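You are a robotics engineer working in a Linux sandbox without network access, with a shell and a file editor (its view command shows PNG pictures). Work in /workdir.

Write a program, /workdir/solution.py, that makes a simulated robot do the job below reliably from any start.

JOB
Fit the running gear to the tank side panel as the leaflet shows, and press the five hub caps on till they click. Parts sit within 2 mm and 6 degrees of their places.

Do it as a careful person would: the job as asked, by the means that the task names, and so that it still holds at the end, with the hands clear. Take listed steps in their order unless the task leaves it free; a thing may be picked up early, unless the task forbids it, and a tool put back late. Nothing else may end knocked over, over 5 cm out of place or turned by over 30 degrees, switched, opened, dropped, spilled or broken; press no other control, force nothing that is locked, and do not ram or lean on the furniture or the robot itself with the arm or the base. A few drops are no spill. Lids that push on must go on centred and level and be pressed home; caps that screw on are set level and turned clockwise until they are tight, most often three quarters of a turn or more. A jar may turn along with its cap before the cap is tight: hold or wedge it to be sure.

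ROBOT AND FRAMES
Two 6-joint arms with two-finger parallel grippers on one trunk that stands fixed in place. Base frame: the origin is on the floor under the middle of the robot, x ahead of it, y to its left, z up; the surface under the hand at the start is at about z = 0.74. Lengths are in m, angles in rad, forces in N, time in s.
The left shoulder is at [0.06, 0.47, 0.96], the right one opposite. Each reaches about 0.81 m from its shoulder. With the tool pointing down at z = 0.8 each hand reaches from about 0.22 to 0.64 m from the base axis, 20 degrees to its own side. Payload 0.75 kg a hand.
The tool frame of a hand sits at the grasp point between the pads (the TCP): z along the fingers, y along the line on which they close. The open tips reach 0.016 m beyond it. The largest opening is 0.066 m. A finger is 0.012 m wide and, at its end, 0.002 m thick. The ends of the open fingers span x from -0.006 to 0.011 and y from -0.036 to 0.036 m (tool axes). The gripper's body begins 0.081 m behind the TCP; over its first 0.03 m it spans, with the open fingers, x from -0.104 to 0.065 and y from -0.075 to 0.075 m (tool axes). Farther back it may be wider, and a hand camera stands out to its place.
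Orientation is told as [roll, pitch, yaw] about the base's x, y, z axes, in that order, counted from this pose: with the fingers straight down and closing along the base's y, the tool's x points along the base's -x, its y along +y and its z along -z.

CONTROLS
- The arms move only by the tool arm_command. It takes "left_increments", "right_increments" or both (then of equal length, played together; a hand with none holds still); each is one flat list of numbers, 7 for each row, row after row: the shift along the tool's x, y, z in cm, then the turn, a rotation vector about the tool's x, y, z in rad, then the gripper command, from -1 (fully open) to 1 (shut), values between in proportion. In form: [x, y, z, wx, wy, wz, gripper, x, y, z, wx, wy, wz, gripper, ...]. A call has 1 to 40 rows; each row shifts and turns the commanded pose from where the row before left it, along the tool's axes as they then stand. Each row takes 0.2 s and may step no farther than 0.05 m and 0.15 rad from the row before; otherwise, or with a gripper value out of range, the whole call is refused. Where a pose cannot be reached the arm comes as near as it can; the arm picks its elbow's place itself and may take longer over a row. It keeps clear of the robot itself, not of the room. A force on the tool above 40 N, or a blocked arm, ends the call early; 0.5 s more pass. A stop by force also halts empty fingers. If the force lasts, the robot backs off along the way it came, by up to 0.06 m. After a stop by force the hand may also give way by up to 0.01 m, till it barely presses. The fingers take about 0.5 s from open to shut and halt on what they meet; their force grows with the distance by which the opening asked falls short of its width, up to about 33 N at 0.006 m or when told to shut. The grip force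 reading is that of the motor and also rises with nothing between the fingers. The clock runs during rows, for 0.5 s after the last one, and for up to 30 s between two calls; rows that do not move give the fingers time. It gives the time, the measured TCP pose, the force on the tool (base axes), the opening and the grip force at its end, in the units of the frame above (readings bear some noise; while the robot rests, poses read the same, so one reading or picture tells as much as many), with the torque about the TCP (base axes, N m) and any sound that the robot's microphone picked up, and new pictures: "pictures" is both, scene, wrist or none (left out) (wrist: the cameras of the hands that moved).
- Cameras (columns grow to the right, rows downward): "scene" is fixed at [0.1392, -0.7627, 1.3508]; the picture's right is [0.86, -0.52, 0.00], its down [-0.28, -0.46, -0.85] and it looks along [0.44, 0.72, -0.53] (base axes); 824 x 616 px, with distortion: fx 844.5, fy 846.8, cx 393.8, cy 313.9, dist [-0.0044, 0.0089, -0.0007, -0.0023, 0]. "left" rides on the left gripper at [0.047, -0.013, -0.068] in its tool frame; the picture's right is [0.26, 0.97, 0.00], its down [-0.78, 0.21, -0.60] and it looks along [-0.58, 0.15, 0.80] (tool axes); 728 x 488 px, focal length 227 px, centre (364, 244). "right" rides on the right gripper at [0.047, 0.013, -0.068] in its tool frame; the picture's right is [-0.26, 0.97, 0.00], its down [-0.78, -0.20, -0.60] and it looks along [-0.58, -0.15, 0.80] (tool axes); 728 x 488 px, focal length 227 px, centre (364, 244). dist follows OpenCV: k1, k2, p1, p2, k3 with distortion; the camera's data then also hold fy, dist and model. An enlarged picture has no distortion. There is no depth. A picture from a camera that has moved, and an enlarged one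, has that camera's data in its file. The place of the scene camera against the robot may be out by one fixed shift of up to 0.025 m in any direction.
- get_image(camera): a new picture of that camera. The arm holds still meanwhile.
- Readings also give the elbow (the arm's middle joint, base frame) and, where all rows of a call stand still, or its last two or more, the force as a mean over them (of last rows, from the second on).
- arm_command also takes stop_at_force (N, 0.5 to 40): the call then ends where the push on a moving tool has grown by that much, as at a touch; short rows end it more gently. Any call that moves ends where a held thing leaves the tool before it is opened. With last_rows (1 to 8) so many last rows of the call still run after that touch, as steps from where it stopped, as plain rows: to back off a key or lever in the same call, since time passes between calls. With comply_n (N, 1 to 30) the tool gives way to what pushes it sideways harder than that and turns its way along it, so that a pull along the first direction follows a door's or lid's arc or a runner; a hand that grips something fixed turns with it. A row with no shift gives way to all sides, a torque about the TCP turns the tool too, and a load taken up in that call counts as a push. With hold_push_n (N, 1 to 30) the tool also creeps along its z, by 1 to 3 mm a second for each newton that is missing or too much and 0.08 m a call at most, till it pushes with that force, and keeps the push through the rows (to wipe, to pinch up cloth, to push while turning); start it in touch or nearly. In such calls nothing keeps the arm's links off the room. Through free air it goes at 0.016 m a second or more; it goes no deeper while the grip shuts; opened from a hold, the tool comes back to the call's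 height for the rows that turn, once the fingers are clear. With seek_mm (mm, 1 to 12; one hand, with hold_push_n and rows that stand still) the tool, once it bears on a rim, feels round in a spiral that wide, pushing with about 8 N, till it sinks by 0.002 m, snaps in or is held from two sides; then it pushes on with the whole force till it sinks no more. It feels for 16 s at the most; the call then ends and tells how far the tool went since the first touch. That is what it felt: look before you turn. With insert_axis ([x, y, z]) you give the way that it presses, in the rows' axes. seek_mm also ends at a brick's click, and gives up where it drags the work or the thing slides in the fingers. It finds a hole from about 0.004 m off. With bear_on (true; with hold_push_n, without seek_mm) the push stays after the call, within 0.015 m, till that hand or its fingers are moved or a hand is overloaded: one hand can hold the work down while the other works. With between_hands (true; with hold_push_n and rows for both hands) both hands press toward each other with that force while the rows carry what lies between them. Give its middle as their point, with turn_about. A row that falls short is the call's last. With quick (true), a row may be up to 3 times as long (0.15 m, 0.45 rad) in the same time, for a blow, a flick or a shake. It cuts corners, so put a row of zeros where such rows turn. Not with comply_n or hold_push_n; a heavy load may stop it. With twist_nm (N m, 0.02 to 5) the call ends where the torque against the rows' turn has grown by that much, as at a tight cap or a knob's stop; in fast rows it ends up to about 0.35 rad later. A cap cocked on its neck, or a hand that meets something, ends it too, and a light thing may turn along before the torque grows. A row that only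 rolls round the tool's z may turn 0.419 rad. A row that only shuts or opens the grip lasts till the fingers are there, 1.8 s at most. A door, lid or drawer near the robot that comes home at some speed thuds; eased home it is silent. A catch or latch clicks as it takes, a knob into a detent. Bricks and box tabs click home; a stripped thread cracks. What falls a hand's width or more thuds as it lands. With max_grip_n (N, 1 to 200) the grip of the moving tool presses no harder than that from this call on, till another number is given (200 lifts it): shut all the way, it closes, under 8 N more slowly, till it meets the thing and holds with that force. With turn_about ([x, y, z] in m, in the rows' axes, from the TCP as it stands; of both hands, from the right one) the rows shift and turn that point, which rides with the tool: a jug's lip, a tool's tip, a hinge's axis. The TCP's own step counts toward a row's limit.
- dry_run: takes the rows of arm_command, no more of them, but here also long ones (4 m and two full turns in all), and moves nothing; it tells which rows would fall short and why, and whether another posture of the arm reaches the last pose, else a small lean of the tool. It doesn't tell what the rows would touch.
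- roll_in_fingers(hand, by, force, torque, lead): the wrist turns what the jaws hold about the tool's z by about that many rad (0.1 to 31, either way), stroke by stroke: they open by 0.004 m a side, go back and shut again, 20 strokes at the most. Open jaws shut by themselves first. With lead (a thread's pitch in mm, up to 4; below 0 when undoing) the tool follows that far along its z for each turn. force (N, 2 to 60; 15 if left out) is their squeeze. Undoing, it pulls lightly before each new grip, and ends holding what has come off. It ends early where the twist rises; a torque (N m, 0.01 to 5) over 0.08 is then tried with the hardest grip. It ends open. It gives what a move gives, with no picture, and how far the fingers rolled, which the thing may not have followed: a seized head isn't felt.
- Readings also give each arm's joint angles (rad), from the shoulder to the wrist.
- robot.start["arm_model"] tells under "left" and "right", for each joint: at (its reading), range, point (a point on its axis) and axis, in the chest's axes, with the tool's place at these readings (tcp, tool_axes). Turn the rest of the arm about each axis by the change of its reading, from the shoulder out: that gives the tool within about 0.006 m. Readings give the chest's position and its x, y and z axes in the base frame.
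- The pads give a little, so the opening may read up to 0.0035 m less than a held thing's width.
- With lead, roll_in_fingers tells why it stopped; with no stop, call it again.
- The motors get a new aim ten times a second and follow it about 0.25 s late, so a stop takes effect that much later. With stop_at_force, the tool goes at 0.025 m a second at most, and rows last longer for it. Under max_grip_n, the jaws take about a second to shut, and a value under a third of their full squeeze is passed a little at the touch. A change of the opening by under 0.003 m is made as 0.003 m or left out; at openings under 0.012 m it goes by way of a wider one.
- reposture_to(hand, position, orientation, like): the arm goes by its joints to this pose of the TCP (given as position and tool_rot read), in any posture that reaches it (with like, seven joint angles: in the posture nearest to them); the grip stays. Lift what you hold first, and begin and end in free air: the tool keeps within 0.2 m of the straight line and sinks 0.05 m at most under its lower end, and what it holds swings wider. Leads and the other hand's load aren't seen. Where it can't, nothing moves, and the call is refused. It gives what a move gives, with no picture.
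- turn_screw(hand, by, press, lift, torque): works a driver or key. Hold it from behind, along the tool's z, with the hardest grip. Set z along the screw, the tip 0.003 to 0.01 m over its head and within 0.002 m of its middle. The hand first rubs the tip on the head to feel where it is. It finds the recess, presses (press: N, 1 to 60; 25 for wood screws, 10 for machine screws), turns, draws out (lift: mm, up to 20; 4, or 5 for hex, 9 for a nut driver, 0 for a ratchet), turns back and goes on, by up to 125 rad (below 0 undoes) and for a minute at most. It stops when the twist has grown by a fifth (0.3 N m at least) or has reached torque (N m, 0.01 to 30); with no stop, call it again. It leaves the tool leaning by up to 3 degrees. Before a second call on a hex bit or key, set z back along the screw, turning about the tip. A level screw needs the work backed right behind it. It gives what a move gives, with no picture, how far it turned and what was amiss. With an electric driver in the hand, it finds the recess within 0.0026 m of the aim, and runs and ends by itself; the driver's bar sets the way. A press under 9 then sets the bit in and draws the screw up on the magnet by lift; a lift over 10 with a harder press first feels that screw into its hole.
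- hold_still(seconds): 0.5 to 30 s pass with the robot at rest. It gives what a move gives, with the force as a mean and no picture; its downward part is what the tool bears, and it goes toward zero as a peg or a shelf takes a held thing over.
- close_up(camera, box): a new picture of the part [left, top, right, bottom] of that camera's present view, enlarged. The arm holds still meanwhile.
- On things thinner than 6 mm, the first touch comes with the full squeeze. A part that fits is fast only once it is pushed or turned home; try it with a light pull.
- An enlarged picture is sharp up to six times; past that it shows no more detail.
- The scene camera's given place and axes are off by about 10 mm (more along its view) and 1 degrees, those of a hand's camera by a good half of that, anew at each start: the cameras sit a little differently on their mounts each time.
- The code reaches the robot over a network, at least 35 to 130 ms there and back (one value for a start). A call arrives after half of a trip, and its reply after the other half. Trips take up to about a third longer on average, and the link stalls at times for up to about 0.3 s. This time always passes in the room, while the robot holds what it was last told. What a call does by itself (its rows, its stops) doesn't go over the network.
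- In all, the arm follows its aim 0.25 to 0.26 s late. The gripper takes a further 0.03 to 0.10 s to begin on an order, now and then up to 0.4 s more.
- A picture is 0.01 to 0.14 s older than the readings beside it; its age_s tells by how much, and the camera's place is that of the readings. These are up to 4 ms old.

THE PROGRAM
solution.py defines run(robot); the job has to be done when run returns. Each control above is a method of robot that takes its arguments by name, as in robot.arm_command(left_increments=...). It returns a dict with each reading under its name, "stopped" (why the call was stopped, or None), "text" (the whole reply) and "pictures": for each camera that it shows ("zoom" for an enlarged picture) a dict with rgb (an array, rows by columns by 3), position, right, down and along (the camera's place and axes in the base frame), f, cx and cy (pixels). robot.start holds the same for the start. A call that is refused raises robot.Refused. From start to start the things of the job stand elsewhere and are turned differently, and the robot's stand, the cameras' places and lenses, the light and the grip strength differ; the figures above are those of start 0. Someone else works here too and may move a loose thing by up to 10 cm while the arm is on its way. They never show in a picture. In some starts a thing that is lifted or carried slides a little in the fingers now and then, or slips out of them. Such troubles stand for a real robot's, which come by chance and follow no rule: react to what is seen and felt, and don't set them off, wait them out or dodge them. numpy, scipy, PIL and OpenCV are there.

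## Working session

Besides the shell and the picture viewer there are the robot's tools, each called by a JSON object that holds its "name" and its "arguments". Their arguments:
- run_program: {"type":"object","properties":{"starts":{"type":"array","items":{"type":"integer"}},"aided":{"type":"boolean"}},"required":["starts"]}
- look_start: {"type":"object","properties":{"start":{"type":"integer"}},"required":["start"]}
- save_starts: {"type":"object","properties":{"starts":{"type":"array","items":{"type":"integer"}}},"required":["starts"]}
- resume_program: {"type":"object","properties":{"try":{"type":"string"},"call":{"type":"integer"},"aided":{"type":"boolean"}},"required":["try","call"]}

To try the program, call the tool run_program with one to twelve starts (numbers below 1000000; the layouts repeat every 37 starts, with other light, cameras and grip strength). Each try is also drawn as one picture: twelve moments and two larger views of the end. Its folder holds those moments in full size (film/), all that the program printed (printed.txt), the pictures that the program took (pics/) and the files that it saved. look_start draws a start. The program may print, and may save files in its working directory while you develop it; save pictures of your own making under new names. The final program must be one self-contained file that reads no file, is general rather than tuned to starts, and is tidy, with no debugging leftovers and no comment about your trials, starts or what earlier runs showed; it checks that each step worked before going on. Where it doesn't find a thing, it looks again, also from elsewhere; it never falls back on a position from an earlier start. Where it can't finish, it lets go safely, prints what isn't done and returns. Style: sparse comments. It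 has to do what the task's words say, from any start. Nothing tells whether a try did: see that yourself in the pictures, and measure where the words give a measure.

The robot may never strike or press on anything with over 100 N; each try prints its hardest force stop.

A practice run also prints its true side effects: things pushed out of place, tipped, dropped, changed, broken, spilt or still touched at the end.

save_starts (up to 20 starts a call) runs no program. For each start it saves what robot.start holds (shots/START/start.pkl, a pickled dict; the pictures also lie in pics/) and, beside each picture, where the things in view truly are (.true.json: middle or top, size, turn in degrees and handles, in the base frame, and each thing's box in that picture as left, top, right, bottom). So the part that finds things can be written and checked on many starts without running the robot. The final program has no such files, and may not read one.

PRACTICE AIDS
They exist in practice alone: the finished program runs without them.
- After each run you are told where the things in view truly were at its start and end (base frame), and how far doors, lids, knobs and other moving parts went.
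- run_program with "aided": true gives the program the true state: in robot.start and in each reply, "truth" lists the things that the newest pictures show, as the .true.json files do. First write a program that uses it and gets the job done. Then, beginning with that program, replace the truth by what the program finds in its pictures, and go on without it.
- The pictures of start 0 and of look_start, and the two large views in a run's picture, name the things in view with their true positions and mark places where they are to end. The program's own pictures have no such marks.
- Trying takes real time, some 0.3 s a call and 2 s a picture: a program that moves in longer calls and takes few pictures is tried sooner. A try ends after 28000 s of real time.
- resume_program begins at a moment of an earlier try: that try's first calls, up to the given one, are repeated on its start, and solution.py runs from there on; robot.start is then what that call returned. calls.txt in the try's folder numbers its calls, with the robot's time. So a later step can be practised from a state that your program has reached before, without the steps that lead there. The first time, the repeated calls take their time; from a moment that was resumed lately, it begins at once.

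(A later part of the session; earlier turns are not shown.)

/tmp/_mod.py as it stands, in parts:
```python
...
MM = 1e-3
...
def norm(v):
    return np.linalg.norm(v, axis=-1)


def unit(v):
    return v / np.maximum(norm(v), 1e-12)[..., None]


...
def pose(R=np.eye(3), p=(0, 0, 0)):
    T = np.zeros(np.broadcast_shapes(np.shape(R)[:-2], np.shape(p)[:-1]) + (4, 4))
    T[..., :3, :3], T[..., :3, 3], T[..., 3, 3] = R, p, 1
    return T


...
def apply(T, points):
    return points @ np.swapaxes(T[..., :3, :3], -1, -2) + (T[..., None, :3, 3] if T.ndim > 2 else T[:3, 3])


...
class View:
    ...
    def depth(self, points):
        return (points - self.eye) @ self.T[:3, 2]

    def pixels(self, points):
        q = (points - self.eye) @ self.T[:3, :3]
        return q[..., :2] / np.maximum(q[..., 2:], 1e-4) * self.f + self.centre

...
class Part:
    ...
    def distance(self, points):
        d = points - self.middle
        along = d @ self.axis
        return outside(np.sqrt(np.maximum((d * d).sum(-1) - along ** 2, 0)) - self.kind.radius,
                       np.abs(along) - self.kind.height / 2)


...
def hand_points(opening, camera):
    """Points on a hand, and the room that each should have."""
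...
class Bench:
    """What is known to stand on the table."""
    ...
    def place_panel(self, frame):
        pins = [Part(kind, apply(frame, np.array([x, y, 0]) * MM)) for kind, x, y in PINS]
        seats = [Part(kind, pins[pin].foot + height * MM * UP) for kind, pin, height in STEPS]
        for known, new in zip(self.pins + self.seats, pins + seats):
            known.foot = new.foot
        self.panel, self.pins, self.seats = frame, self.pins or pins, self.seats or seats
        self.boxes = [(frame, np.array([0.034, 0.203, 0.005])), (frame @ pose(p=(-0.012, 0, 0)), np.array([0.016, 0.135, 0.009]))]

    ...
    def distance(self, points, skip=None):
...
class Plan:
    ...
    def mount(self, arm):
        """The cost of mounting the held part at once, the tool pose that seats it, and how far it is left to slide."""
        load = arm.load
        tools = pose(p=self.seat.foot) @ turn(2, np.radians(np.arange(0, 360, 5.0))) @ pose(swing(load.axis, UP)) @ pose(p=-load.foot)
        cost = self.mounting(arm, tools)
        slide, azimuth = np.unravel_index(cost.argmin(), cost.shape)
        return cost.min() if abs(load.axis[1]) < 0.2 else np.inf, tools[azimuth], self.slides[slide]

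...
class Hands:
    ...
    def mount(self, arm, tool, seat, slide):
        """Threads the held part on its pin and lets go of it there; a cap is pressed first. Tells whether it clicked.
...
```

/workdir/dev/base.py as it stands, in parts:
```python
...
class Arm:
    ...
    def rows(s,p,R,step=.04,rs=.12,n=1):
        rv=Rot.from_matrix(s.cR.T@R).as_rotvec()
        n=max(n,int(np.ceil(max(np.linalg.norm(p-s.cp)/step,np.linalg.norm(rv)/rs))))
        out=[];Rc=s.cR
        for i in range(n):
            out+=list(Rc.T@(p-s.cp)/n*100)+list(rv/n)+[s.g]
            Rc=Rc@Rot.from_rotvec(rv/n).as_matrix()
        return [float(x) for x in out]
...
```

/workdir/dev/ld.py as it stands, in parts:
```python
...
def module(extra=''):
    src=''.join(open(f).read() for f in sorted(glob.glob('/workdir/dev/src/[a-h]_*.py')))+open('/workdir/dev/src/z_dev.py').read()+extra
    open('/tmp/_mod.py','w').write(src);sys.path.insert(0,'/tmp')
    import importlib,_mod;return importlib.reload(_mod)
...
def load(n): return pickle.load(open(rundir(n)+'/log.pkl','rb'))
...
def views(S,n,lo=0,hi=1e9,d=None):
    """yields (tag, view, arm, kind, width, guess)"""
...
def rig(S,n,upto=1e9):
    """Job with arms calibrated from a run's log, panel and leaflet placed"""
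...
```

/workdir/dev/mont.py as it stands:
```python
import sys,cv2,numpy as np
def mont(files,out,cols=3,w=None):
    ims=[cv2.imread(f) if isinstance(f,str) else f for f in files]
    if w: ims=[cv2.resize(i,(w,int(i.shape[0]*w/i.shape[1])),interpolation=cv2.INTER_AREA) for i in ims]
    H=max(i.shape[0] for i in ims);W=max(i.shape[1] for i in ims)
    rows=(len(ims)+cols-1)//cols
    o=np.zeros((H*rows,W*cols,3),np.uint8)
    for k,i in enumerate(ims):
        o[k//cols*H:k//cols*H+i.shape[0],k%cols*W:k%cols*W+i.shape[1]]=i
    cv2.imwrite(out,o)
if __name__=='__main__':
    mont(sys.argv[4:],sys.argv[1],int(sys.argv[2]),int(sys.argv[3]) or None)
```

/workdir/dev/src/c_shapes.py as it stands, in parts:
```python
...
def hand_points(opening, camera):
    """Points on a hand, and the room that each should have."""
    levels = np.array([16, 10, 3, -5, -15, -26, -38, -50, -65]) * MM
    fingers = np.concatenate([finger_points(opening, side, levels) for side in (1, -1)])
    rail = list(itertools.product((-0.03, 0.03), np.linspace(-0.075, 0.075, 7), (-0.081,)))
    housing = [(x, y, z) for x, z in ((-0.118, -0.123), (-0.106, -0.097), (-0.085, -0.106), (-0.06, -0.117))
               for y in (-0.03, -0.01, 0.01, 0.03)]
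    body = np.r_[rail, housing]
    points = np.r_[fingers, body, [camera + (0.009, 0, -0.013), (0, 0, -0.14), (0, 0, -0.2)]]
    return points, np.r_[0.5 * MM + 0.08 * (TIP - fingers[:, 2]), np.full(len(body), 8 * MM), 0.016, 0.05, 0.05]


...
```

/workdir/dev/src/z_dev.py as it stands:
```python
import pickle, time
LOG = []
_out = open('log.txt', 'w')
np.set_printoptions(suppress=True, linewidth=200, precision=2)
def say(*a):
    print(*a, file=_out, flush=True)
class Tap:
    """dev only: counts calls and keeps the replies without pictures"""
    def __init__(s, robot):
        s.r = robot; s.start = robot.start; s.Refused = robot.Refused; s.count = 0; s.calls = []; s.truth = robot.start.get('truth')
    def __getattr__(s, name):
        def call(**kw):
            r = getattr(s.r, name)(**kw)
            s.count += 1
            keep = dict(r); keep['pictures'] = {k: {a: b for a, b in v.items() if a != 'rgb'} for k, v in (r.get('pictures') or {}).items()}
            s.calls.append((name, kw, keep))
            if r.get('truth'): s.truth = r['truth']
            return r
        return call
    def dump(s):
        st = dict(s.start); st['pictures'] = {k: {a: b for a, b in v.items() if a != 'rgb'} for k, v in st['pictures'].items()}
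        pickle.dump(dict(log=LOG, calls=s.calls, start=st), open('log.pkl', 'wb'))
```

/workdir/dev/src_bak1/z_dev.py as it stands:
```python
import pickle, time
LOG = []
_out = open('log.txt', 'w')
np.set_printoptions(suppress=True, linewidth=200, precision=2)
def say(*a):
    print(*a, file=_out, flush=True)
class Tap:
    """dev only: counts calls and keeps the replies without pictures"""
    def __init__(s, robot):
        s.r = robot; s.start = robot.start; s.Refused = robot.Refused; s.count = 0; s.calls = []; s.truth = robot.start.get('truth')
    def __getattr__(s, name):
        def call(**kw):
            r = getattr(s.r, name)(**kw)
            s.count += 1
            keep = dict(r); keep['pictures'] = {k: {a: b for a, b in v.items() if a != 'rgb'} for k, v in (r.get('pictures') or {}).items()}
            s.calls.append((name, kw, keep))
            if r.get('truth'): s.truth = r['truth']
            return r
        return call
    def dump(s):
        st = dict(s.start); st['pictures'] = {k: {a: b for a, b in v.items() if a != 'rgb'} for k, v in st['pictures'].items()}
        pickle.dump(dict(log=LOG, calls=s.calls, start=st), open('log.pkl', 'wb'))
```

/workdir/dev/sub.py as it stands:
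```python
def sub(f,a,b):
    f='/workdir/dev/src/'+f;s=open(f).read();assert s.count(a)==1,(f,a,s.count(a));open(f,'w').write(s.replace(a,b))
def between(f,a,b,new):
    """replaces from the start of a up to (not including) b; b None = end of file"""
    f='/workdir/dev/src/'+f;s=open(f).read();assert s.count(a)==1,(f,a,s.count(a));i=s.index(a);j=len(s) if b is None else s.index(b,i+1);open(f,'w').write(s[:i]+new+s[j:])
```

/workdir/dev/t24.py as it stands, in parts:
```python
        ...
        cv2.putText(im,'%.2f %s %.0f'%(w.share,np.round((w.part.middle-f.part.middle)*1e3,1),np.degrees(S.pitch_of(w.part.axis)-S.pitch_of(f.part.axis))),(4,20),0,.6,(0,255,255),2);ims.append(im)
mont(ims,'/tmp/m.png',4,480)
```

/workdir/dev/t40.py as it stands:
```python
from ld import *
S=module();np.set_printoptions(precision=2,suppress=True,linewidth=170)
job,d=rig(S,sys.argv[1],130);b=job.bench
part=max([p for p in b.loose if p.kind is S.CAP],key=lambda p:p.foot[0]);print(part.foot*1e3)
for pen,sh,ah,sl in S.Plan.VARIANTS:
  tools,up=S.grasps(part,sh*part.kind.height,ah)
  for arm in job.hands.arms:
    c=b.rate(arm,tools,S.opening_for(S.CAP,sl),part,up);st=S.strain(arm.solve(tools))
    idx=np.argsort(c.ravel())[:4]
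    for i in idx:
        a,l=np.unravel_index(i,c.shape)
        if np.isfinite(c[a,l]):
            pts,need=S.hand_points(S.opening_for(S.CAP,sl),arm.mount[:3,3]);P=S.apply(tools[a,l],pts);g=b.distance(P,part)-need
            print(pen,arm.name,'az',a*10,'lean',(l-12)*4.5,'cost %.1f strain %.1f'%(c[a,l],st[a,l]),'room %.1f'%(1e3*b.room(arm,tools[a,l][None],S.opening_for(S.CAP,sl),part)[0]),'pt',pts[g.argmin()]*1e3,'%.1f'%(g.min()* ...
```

```bash
cd /workdir/dev; cat > t41.py <<'E'
from ld import *
S=module();np.set_printoptions(precision=1,suppress=True,linewidth=170)
job,d=rig(S,sys.argv[1],130);b=job.bench;arm=job.hands.arms[1]
print('cam',arm.mount[:3,3]*1e3)
for e in d['log']:
    if e[0]=='look' and e[-1] in map(int,sys.argv[2:]):
        T=e[4]@np.linalg.inv(arm.mount);print(e[-1],T[:3,3]*1e3)
        for p in b.pins[3:]+[x for x in b.loose if S.norm(x.foot-T[:3,3])<.12]: print('   ',p.kind.name,'top in tool',S.apply(np.linalg.inv(T),p.top)*1e3,'in cam',S.apply(np.linalg.inv(e[4]),p.top)*1e3)
        pts,need=S.hand_points(e[-2],arm.mount[:3,3]);P=S.apply(T,pts);g=b.distance(P)-need
        for i in np.argsort(g)[:3]: print('  pt',pts[i]*1e3,P[i]*1e3,g[i]*1e3)
        print('  last',g[-3:]*1e3)
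for k in (115,118,121):
    e=[e for e in d['log'] if e[0]=='move'][0]
mv=[e for e in d['log'] if e[0]=='move' and e[1]=='right' and abs(e[6][0]-.58)<.02 and e[6][1]>1.25]
np.set_printoptions(precision=3)
for e in mv[:4]: print('cmd',e[3],'read',e[5],'goal',e[6])
E
python3 t41.py 021_start93 119 122
```

```text
cam [ 38.9   5.5 -60.4]
119 [ 127.2 -131.2   27.2]
    axle top in tool [-32.  152.5  18. ] in cam [160.6 -22.7  80.4]
    axle top in tool [ -2.6 103.1 -11.1] in cam [105.2 -17.7  48. ]
    axle top in tool [ 23.1  60.  -36.5] in cam [ 56.9 -13.3  19.6]
    idler pin top in tool [ 39.2   1.5 -45.5] in cam [-3.9 -8.3 12.4]
    hub cap top in tool [ 5.   1.9 15.8] in cam [  5.6 -19.   81.1]
    rubber-tyred wheel top in tool [ 37.3 -77.7 -29.8] in cam [-79.8  -0.2  38.6]
  pt [ 8.5 15.9 16. ] [ 121.  -115.7    9.8] 5.751014153972143
  pt [ 2.  15.9 16. ] [ 124.5 -112.7   14.4] 6.031769540911691
  pt [ 9.8 15.9 10. ] [ 117.  -119.    13.2] 6.995509922776682
  last [ 10.9  76.8 119.4]
122 [ 129.6 -130.7   25.5]
    axle top in tool [-32.1 153.5  15.1] in cam [161.7 -21.   78. ]
    axle top in tool [ -3.1 104.1 -14.4] in cam [106.4 -15.5  45.4]
    axle top in tool [ 22.2  61.  -40.1] in cam [ 58.1 -10.7  17. ]
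    idler pin top in tool [ 38.4   2.5 -49.1] in cam [-2.7 -5.8  9.7]
    hub cap top in tool [ 5.7  3.2 13. ] in cam [  6.6 -18.   78.2]
    rubber-tyred wheel top in tool [ 37.4 -76.6 -32.8] in cam [-78.8   1.4  35.9]
  pt [ 8.5 15.9 16. ] [ 123.8 -115.     8.2] 4.262709706544689
  pt [ 9.8 15.9 10. ] [ 119.8 -118.3   11.4] 4.756609803590323
  pt [ 2.  15.9 16. ] [ 127.2 -112.    12.8] 5.150230011184866
  last [  7.5  72.9 114.6]
cmd [ 0.578  1.259  0.588  0.138  0.501 -0.281] read [ 0.578  1.268  0.603  0.137  0.498 -0.283] goal [ 0.576  1.269  0.601  0.139  0.503 -0.284]
cmd [ 0.578  1.326  0.573  0.163  0.453 -0.307] read [ 0.578  1.339  0.579  0.168  0.463 -0.318] goal [ 0.576  1.335  0.589  0.163  0.451 -0.311]
cmd [ 0.574  1.353  0.561  0.167  0.438 -0.309] read [ 0.574  1.364  0.57   0.172  0.451 -0.318] goal [ 0.576  1.362  0.575  0.17   0.438 -0.319]
cmd [ 0.574  1.366  0.561  0.176  0.422 -0.319] read [ 0.574  1.369  0.577  0.182  0.416 -0.334] goal [ 0.574  1.376  0.575  0.18   0.425 -0.331]
```

```bash
cd /workdir/dev; cat > t42.py <<'E'
from ld import *
import re
S=module();np.set_printoptions(precision=1,suppress=True,linewidth=170)
out=[]
for r in sorted(glob.glob('/workdir/runs/02[1-9]_*')+glob.glob('/workdir/runs/016_*')):
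    n=os.path.basename(r)
    if n[-2:] in('81','82','83','76'): continue
    d=load(n);L=open(r+'/log.txt').read();m=re.findall(r'^panel \[(.*?)\]',L,re.M)
    if not m: continue
    b=S.Bench();b.place_panel(S.pose(p=np.array([float(x) for x in m[0].split()])*1e-3))
    for e in d['log']:
        if e[0]=='look' and e[5] and e[-1]>30:
            g=[p.distance(e[4][:3,3]) for p in b.pins];i=int(np.argmin(g))
            if g[i]<.025: out.append((round(g[i]*1e3,1),n,e[-1],S.apply(np.linalg.inv(e[4]),b.pins[i].top)*1e3))
for o in sorted(out,key=lambda o:o[0])[:14]: print(*o)
E
python3 t42.py; cat /workdir/start0/pics/000_left.json | head -30
```

```text
17.0 021_start98 119 [15.8  0.5 12.5]
18.1 021_start98 121 [16.7  2.4 13.2]
19.4 021_start98 116 [14.4 -6.2 15.9]
23.4 021_start97 119 [ 21.9  -4.1 -14.1]
24.7 021_start98 113 [ 12.7 -15.   18.7]
{"position": [0.2878, 0.0976, 1.0974], "right": [-0.2513, 0.9678, 0.0133], "down": [0.7819, 0.1949, 0.5922], "along": [0.5705, 0.1593, -0.8057], "f": 227.3, "cx": 364.0, "cy": 244.0, "age_s": 0.039}
```

```bash
cd /workdir/dev; python3 - <<'E'
from sub import *
sub('c_shapes.py',"[camera + (0.009, 0, -0.013), (0, 0, -0.14), (0, 0, -0.2)]]","[camera, camera + (0.009, 0, -0.013), (0, 0, -0.14), (0, 0, -0.2)]]")
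sub('c_shapes.py',"8 * MM), 0.016, 0.05, 0.05]","8 * MM), 0.014, 0.016, 0.05, 0.05]")
E
python3 t40.py 021_start93; python3 t40.py 021_start98; grep -A12 "early?" ../runs/021_start98/log.txt | cut -c1-170;  grep -A3 "^pick hub cap \[18" ../runs/021_start89/log.txt | cut -c1-170
```

```text
[ 131.81 -124.88    0.  ]
0 right az 20 lean 49.5 cost 6.1 strain 2.3 room -0.4 pt [ 32.86  46.   -50.  ] -0.4 [ 0.67  1.37  0.64 -0.75  0.37  0.84]
1.5 right az 20 lean 49.5 cost 5.9 strain 2.2 room -0.4 pt [ 32.86  46.   -50.  ] -0.4 [ 0.67  1.36  0.64 -0.74  0.37  0.84]
1.5 right az 20 lean 45.0 cost 7.7 strain 2.7 room -0.9 pt [ 32.86 -16.   -50.  ] -0.9 [ 0.67  1.4   0.53 -0.52  0.49  0.61]
[141.3  -39.26   0.  ]
0 right az 20 lean 49.5 cost 8.3 strain 2.7 room -1.0 pt [ 56.09  14.34 -74.68] -1.0 [ 0.63  1.39  0.6  -0.64  0.39  0.75]
1.5 right az 30 lean 49.5 cost 5.8 strain 2.5 room -0.1 pt [ 8.5 12.5 16. ] -0.1 [ 0.58  1.39  0.6  -0.16  0.32  0.15]
1.5 right az 20 lean 49.5 cost 8.1 strain 2.6 room -1.0 pt [ 56.09  14.34 -74.68] -1.0 [ 0.63  1.39  0.6  -0.64  0.39  0.74]
3 right az 30 lean 49.5 cost 3.5 strain 2.4 room 2.4 pt [ 8.5 12.5 16. ] 2.4 [ 0.58  1.38  0.61 -0.16  0.32  0.14]
early? hub cap [141.3  -39.26   6.2 ] inf 15.3
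pick hub cap [141.3  -39.26   6.2 ] [0. 0. 1.] right cost 15.3 pitch 45 skew 0.00 [ 0.58  1.4   0.53 -0.13  0.46  0.11] # 107
  seen [ 1.04  0.58 -0.61] share 0.75 tool off [-2.84 -0.27 54.24] # 111
  seen [ 0.14  0.05 -0.56] share 0.77 tool off [-2.34 -0.1  17.48] # 114
  seen [ 0.03  0.07 -0.67] share 0.77 tool off [-1.4   0.47  8.24] # 117
  grip [0.97 1.25 2.43]
  grip [ 0.03  0.64 -0.33]
  kept 0.214 0.58
  load [ 4.43 -0.3  15.72] [44.45 -0.02] share 0.72  w 14.8 at [143.67 -37.5   59.65] tilt 1.3 # 125
set down right [-105.     90.      8.31] [0.15 0.26 0.95] [ 0.94  1.14  0.92  0.03  0.65 -0.17] # 125
  load [ 4.45 -0.25 15.72] [44.64  0.05] share 0.64  w 14.8 at [-106.92   90.43   61.65] tilt 17.4 # 128
  load [ 4.49 -0.24 15.66] [44.65  0.06] share 0.66  w 14.8 at [-105.25   87.8    12.43] tilt 18.1 # 131
  load [ 4.5  -0.24 15.67] [44.61  0.1 ] share 0.70  w 14.8 at [-105.15   90.02    6.96] tilt 17.3 # 134
pick hub cap [180.98  35.38  -2.84] [ 0.02  0.02 -1.  ] right cost 21.4 pitch -135 skew -0.00 [ 0.69  1.38  0.61 -0.01  0.39  0.04] # 450
  seen [0.99 0.88 0.82] share 0.62 tool off [-0.93 -1.98 54.42] # 454
  seen [ 1.03 -0.03  0.34] share 0.62 tool off [-0.68 -3.22 17.64] # 457
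  seen [ 0.07 -0.05  0.16] share 0.59 tool off [-1.85 -0.58  7.16] # 460
```

```bash
cd /workdir/dev; cat > t43.py <<'E'
from ld import *
S=module();np.set_printoptions(precision=2,suppress=True,linewidth=170)
d=load('021_start97');c=np.array([-.132,-.012,.02]);rows=[]
for e in d['log']:
    if e[0]=='look' and e[-1]>178 and e[5]:
        T=e[4];q=S.apply(np.linalg.inv(T),c)
        if q[2]>.03 and abs(q[0]/q[2])<1.3 and abs(q[1]/q[2])<.9 and S.norm(q)<.3: rows.append((e[-1],S.unit(T[:3,3]-c),S.norm(q)))
sel=[]
for r in sorted(rows,key=lambda r:r[2]):
    if all(S.norm(r[1]-s[1])>.25 for s in sel): sel.append(r)
ims=[]
for k,u,dist in sel[:12]:
    v=views(S,'021_start97',k,k,d)[1][0];p=v.pixels(c);h=int(.035*v.f/v.depth(c))
    im=cv2.getRectSubPix(v.rgb[...,::-1].copy(),(2*h,2*h),tuple(map(float,p)));im=cv2.resize(im,(300,300),interpolation=cv2.INTER_CUBIC);cv2.putText(im,str(k),(4,20),0,.7,(0,255,255),2);ims.append(im);print(k,u,dist)
mont(ims,'/tmp/m.png',4,300)
E
python3 t43.py
```

```text
614 [-0.38 -0.14  0.91] 0.05946732616738417
597 [-0.02 -0.77  0.63] 0.09188923853178829
191 [-0.09 -0.2   0.98] 0.12552603327628414
588 [-0.05 -0.52  0.85] 0.12881148611518478
415 [-0.41  0.43  0.81] 0.13006689850681155
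411 [ 0.38 -0.03  0.92] 0.13844377578470363
810 [-0.75  0.63  0.23] 0.15209598712893993
801 [-0.66  0.54  0.52] 0.172698723372058
898 [-0.24 -0.89  0.39] 0.17511873112567836
184 [-0.12  0.63  0.76] 0.19153689819095632
181 [ 0.57 -0.19  0.8 ] 0.1920051306438792
647 [0.24 0.96 0.17] 0.20636836635690614
```

View /tmp/m.png

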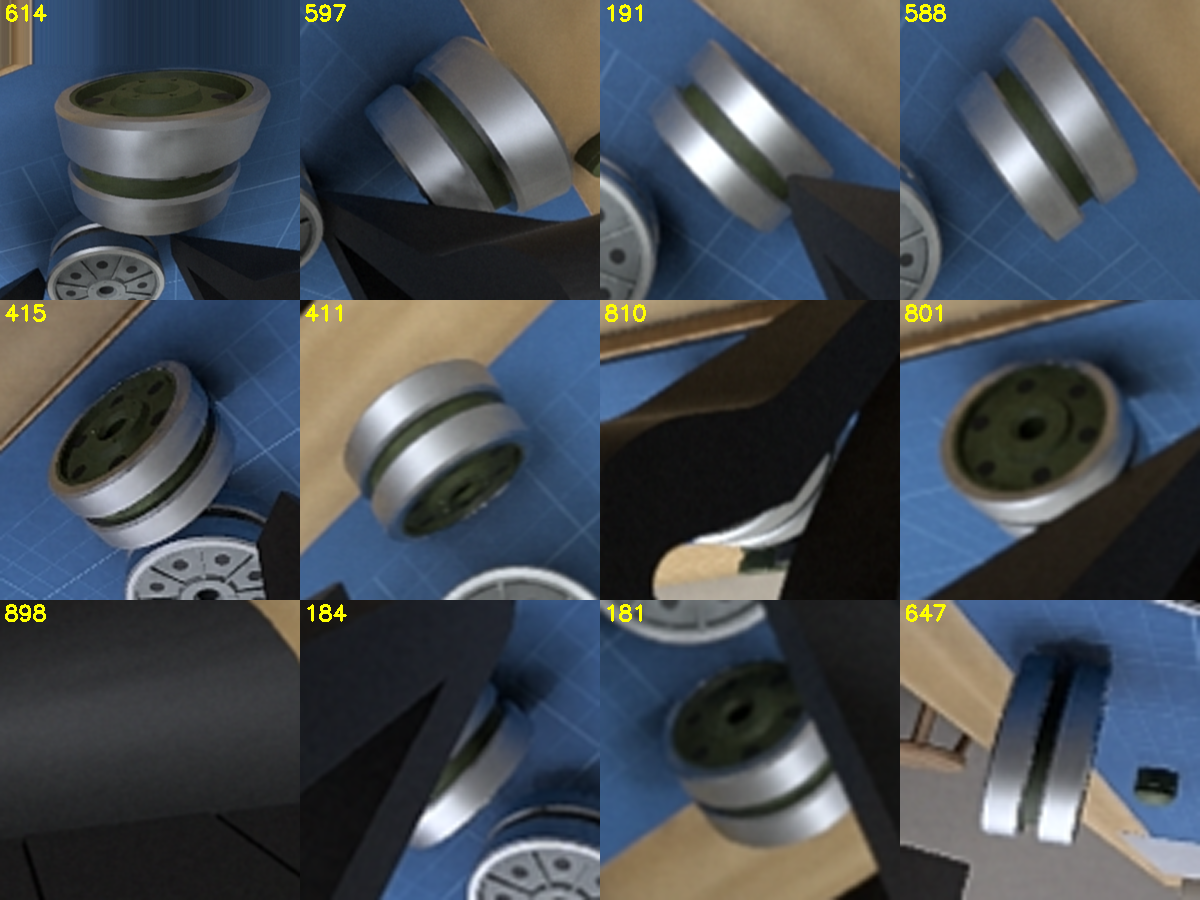

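```bash
cd /workdir/dev; cat > t44.py <<'E'
import glob,re,sys,numpy as np
np.set_printoptions(precision=1,suppress=True)
V=lambda s:np.array([float(x) for x in s.split()])
for r in sorted(sum([glob.glob('/workdir/runs/%s_*'%a) for a in sys.argv[1:]],[])):
    last=None;out=[]
    for l in open(r+'/log.txt').read().split('\n')[:700]:
        if l.startswith('pick'): last=None;kind=l.split()[1];prev='pick'
        m=re.match(r'  load \[(.*?)\] \[(.*?)\] share (\S+).*# (\d+)',l)
        if m:
            v,a=V(m[1]),V(m[2])
            if last is not None and (np.linalg.norm(v-last[0])>1.5 or abs(a[0]-last[1][0])>4): out.append('%s#%s %s d%s a%.0f'%(kind[:3],m[4],prev,v-last[0],a[0]-last[1][0]))
            if last is None and v[2]>(12 if kind in('drive','idler','rubber-tyred','steel-rimmed') else 17): out.append('%s#%s first %s'%(kind[:3],m[4],v))
            last=v,a
        elif l.strip(): prev=l.split()[0]
    print(r[-11:],' | '.join(out)[:330])
E
python3 t44.py 014 015 016 021
```

```text
014_start13 
014_start37 dri#159 first [ 4.   0.4 14.2]
015_start13 
016_start75 
016_start76 dri#177 first [ 2.8 -0.2 12.2] | dri#189 kept d[ 0.2 -0.  -0.7] a10 | dri#202 kept d[-0.1  0.  -0.6] a8 | dri#303 kept d[-0.4 -0.1 -0.9] a15 | dri#322 kept d[-0.7 -0.  -0.5] a12 | dri#326 kept d[1.1 0.1 1.9] a3 | dri#394 kept d[-1.1 -0.1 -1.2] a22 | dri#413 kept d[-1.1 -0.  -0.3] a13
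016_start77 hub#596 kept d[-1.8  0.   2.9] a-4
016_start78 hub#592 kept d[-0.1 -0.  -0.1] a5 | hub#595 kept d[-1.1 -0.  -0.8] a24 | hub#612 kept d[-0.1 -0.  -1.6] a9
016_start79 hub#536 kept d[ 0.7 -0.2  2. ] a-2 | hub#573 kept d[ 0.6  0.  -1.4] a2
016_start80 fin#142 kept d[ 0.4 -0.1 -0.8] a6 | ste#356 kept d[-0.2  0.   3.7] a2
016_start81 hub#588 kept d[ 0. -0.  0.] a9 | hub#612 kept d[ 0.3  0.  -0.6] a-8
016_start82 dri#203 kept d[ 0.1  0.  -0.5] a5 | hub#793 kept d[-0.  -0.  -0.4] a-8 | hub#909 kept d[-0.  -0.  -1.8] a-5
016_start83 rub#829 kept d[-0.6  0.1 -0.9] a-7 | rub#842 kept d[ 0.9  0.1 -0.8] a-16
016_start84 
016_start85 
016_start86 rub#252 kept d[ 1.2 -0.   6.4] a-1 | hub#700 kept d[-1.5 -0.3  1.8] a-3
021_start87 hub#479 kept d[0.3 0.1 0.2] a-9
021_start88 hub#518 kept d[0.3 0.  0. ] a-7
021_start89 hub#475 kept d[ 1.   0.  -1.7] a2
021_start90 
021_start91 
021_start92 
021_start93 
021_start94 
021_start95 
021_start96 hub#501 kept d[ 0.1  0.  -0.1] a4
021_start97 
021_start98 
```

```bash
cd /workdir/runs; for s in 87 89 92 93 94 96 98; do echo "== $s"; grep -E "^mount|  over|  in |SETBACK the part does" 021_start$s/log.txt | grep -B7 "SETBACK the part does" | grep -v "^--" | cut -c1-120 | tail -6; done; echo; grep -h -c "  in " 021_start*/log.txt | xargs
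```

```text
== 87
  over [-0.64 -0.32  0.52]
  in [ 1.5   1.67 -0.72]
  in [ 0.88  0.89 -1.28]
  in [ 0.28  0.39 -1.5 ]
  in [-0.17  0.02 -1.29]
SETBACK the part does not go on its pin None
== 89
  over [-0.2   0.85  0.88]
  in [ 1.09  1.8  -0.68]
  in [ 1.07  1.05 -1.48]
  in [ 0.09 -0.16 -1.51]
  in [ 0.28 -0.08 -2.01]
SETBACK the part does not go on its pin None
== 92
  over [-0.44  0.42  3.29]
  in [ 1.17 -0.94 -1.26]
  in [ 0.64 -0.12 -2.12]
  in [ 0.23  0.07 -2.66]
  in [ 0.37 -0.18 -2.63]
SETBACK the part does not go on its pin None
== 93
  over [0.19 0.07 1.37]
  in [ 0.42 -0.17 -2.02]
  in [ 0.44  0.29 -2.79]
  in [ 0.09  0.31 -2.61]
  in [ 0.11  0.23 -2.15]
SETBACK the part does not go on its pin None
== 94
  over [-0.83  0.38 -0.99]
  in [ 0.44  0.52 -1.56]
  in [ 0.68  0.5  -2.31]
  in [ 0.43  0.25 -2.4 ]
  in [ 0.52  0.3  -2.1 ]
SETBACK the part does not go on its pin None
== 96
  over [-0.22 -0.3   2.67]
  in [ 1.26 -0.58 -1.67]
  in [-0.17 -0.09 -2.85]
  in [-0.16 -0.02 -2.92]
  in [-0.16  0.04 -2.61]
SETBACK the part does not go on its pin None
== 98
  over [0.33 0.52 2.01]
  in [ 1.77 -1.09 -1.49]
  in [ 0.27  0.09 -2.62]
  in [ 0.45 -0.03 -3.03]
  in [-0.09  0.05 -2.74]
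SETBACK the part does not go on its pin None

22 24 22 19 20 19 21 19 15 20 20 23
```

```bash
cd /workdir/runs; for s in 90 92 96; do echo "== $s"; grep -B9 -A11 "^push home" 021_start$s/log.txt | grep -v "  load\|  over"| cut -c1-150 ; done; echo == 94; grep -B22 -A40 -m1 "^push home" 021_start94/log.txt | grep -v "  over\| pin "| cut -c1-150
```

```text
== 90
  in [ 0.67 -0.52 -1.52]
  in [ 0.07  0.27 -4.38]
  press 14 # 488
  press 20 # 489
  press 26 # 490
  SEATED hub cap [0.23 0.29 1.25] tilt 0.4 0.79 # 495
push home hub cap [0.23 0.29 1.25] [-0.67  1.02  0.94 -0.05  1.05  0.05]
  poke [-1.07  0.24 25.89] # 497
  poke [-0.77 -0.34 11.4 ] # 499
  poke [-0.91 -0.24  5.33] # 501
  poke [-1.66  0.81  0.77] # 503
  press 14 # 504
  heard snap # 505
  press 20 # 505
  SEATED hub cap [ 0.13 -0.01  0.42] tilt 0.4 0.92 # 510
pick hub cap [ -6.96 -85.92   6.2 ] [0. 0. 1.] left cost 4.4 pitch 14 skew 0.00 [-0.93  1.29  0.57 -0.03  1.07 -0.04] # 510
  seen [-0.1   0.15 -0.11] share 0.93 tool off [-0.44 -0.28 55.37] # 513
  seen [ 0.15 -0.19 -0.32] share 0.89 tool off [-0.81  0.27 21.32] # 516
== 92
  in [ 0.72  0.94 -1.32]
  in [ 0.62  0.45 -3.19]
  in [ 0.15 -0.03 -4.33]
  press 14 # 632
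  press 20 # 633
  press 26 # 634
  SEATED hub cap [-0.01 -0.53  1.31] tilt 0.5 0.89 # 639
push home hub cap [-0.01 -0.53  1.31] [0.82 1.04 0.9  0.07 1.03 0.01]
  poke [ 1.34 -0.7  26.19] # 641
  poke [ 0.06  0.63 11.18] # 643
  poke [0.29 0.19 4.7 ] # 645
  poke [0.21 0.06 2.32] # 647
  press 14 # 648
  heard snap # 649
  press 20 # 649
  SEATED hub cap [-0.13 -0.28  0.36] tilt 0.5 0.96 # 654
pick hub cap [-18.92 -56.65   6.2 ] [0. 0. 1.] right cost 2.0 pitch 0 skew 0.00 [0.85 0.89 1.34 0.07 0.89 0.04] # 654
  seen [-0.23 -0.11 -0.08] share 0.95 tool off [-0.87 -1.19 55.22] # 657
  seen [ 0.02  0.02 -0.01] share 0.95 tool off [-1.25 -1.4  19.76] # 660
== 96
  in [ 1.34 -0.86 -1.58]
  in [ 0.17  0.12 -4.28]
  press 14 # 529
  press 20 # 530
  press 26 # 531
  SEATED hub cap [0.28 0.05 1.4 ] tilt 0.1 0.79 # 536
push home hub cap [0.28 0.05 1.4 ] [-0.69  1.1   0.83 -0.04  0.81 -0.03]
  poke [ 0.8   0.47 24.38] # 538
  poke [ 0.57  0.68 10.33] # 540
  poke [-1.12  1.81  1.18] # 542
  poke [-0.6   1.16  1.22] # 544
  press 14 # 545
  heard snap # 546
  press 20 # 546
  SEATED hub cap [ 0.52 -0.29  0.31] tilt 0.8 0.93 # 551
  pin [ 81.21 168.46  14.02] 0.99
  pin [ 56.82 116.24   9.  ] 0.71
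  pin [57.22  8.13  9.01] 0.95
== 94
  load [ 2.91 -0.18 13.26] [21.69 -0.23] share 0.71  w 14.7 at [57.33  7.41 48.17] tilt 0.3 # 570
  load [ 2.87 -0.16 13.31] [21.63 -0.27] share 0.74  w 14.7 at [56.02 10.71 40.56] tilt 0.2 # 573
  load [ 2.84 -0.16 13.35] [21.63 -0.4 ] share 0.75  w 14.7 at [56.83  9.04 38.29] tilt 0.2 # 576
  load [ 2.86 -0.16 13.32] [21.7  -0.38] share 0.75  w 14.7 at [57.46  7.35 35.3 ] tilt 0.5 # 579
  in [ 1.39 -1.21 -1.7 ]
  load [ 2.97 -0.18 13.19] [21.77 -0.33] share 0.73  w 14.7 at [55.84  8.73 33.06] tilt 0.4 # 582
  in [-0.23  0.18 -3.94]
  press 14 # 582
  press 20 # 583
  press 26 # 584
  SEATED hub cap [-1.23  0.95  2.06] tilt 1.8 0.70 # 589
  errors [0.82 0.69 0.37 0.58 0.5 ]
panel moved [-1.09  1.61  0.    0.    0.   -0.51]
push home hub cap [-0.15 -0.66  2.06] [-0.85  1.1   0.83  0.05  0.79  0.14]
  poke [-2.23 -0.08 26.11] # 606
  poke [-1.09 -0.38  9.81] # 608
  poke [-0.65 -0.45  5.33] # 610
  poke [-0.58 -0.14  2.62] # 612
  press 14 # 613
  heard snap # 614
  press 20 # 614
  SEATED hub cap [ 0.12 -0.78  1.14] tilt 2.6 0.96 # 619
push home hub cap [ 0.12 -0.78  1.14] [-0.85  1.1   0.83  0.05  0.79  0.14]
  poke [ 1.33  0.56 23.73] # 621
  poke [ 0.66  0.15 10.72] # 623
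  poke [0.69 0.08 3.98] # 625
  poke [0.44 0.14 1.4 ] # 627
  press 14 # 628
  press 20 # 629
  press 26 # 630
  SEATED hub cap [ 1.44 -1.27  0.15] tilt 0.6 0.93 # 636
  errors [0.28 0.15 0.26 0.23 0.61 0.54]
panel moved [ 1.18 -1.04  0.    0.    0.   -0.53]
pick hub cap [141.57 -96.01   6.2 ] [0. 0. 1.] right cost 4.7 pitch 23 skew 0.00 [0.61 1.2  0.78 0.01 0.78 0.11] # 650
  seen [ 0.36  0.12 -0.18] share 0.95 tool off [-0.97  0.41 55.22] # 653
  seen [ 0.22  0.13 -0.28] share 0.91 tool off [-0.57 -0.1  21.46] # 656
  seen [-0.03 -0.02 -0.26] share 0.91 tool off [0.08 0.37 7.92] # 659
  grip [0.35 0.35 0.33]
  kept 0.147 0.47
  load [ 4.61 -0.02 13.06] [21.58  0.57] share 0.80  w 14.9 at [143.16 -96.31  57.57] tilt 1.4 # 665
mount hub cap [ 56.48 -55.48  31.  ] cost 1.7 0 [ 0.74  1.    1.05  0.07  0.72 -0.01]
  load [ 4.64 -0.03 12.97] [21.46  0.67] share 0.80  w 14.9 at [ 55.6  -56.06  59.19] tilt 0.4 # 668
  load [ 4.64 -0.02 12.96] [21.47  0.65] share 0.81  w 14.9 at [ 55.22 -55.41  46.73] tilt 0.4 # 671
  load [ 4.69 -0.01 12.88] [21.52  0.51] share 0.77  w 14.9 at [ 54.41 -56.22  38.75] tilt 1.0 # 674
  load [ 4.72 -0.02 12.84] [21.57  0.51] share 0.75  w 14.9 at [ 56.58 -54.43  39.54] tilt 0.3 # 677
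```

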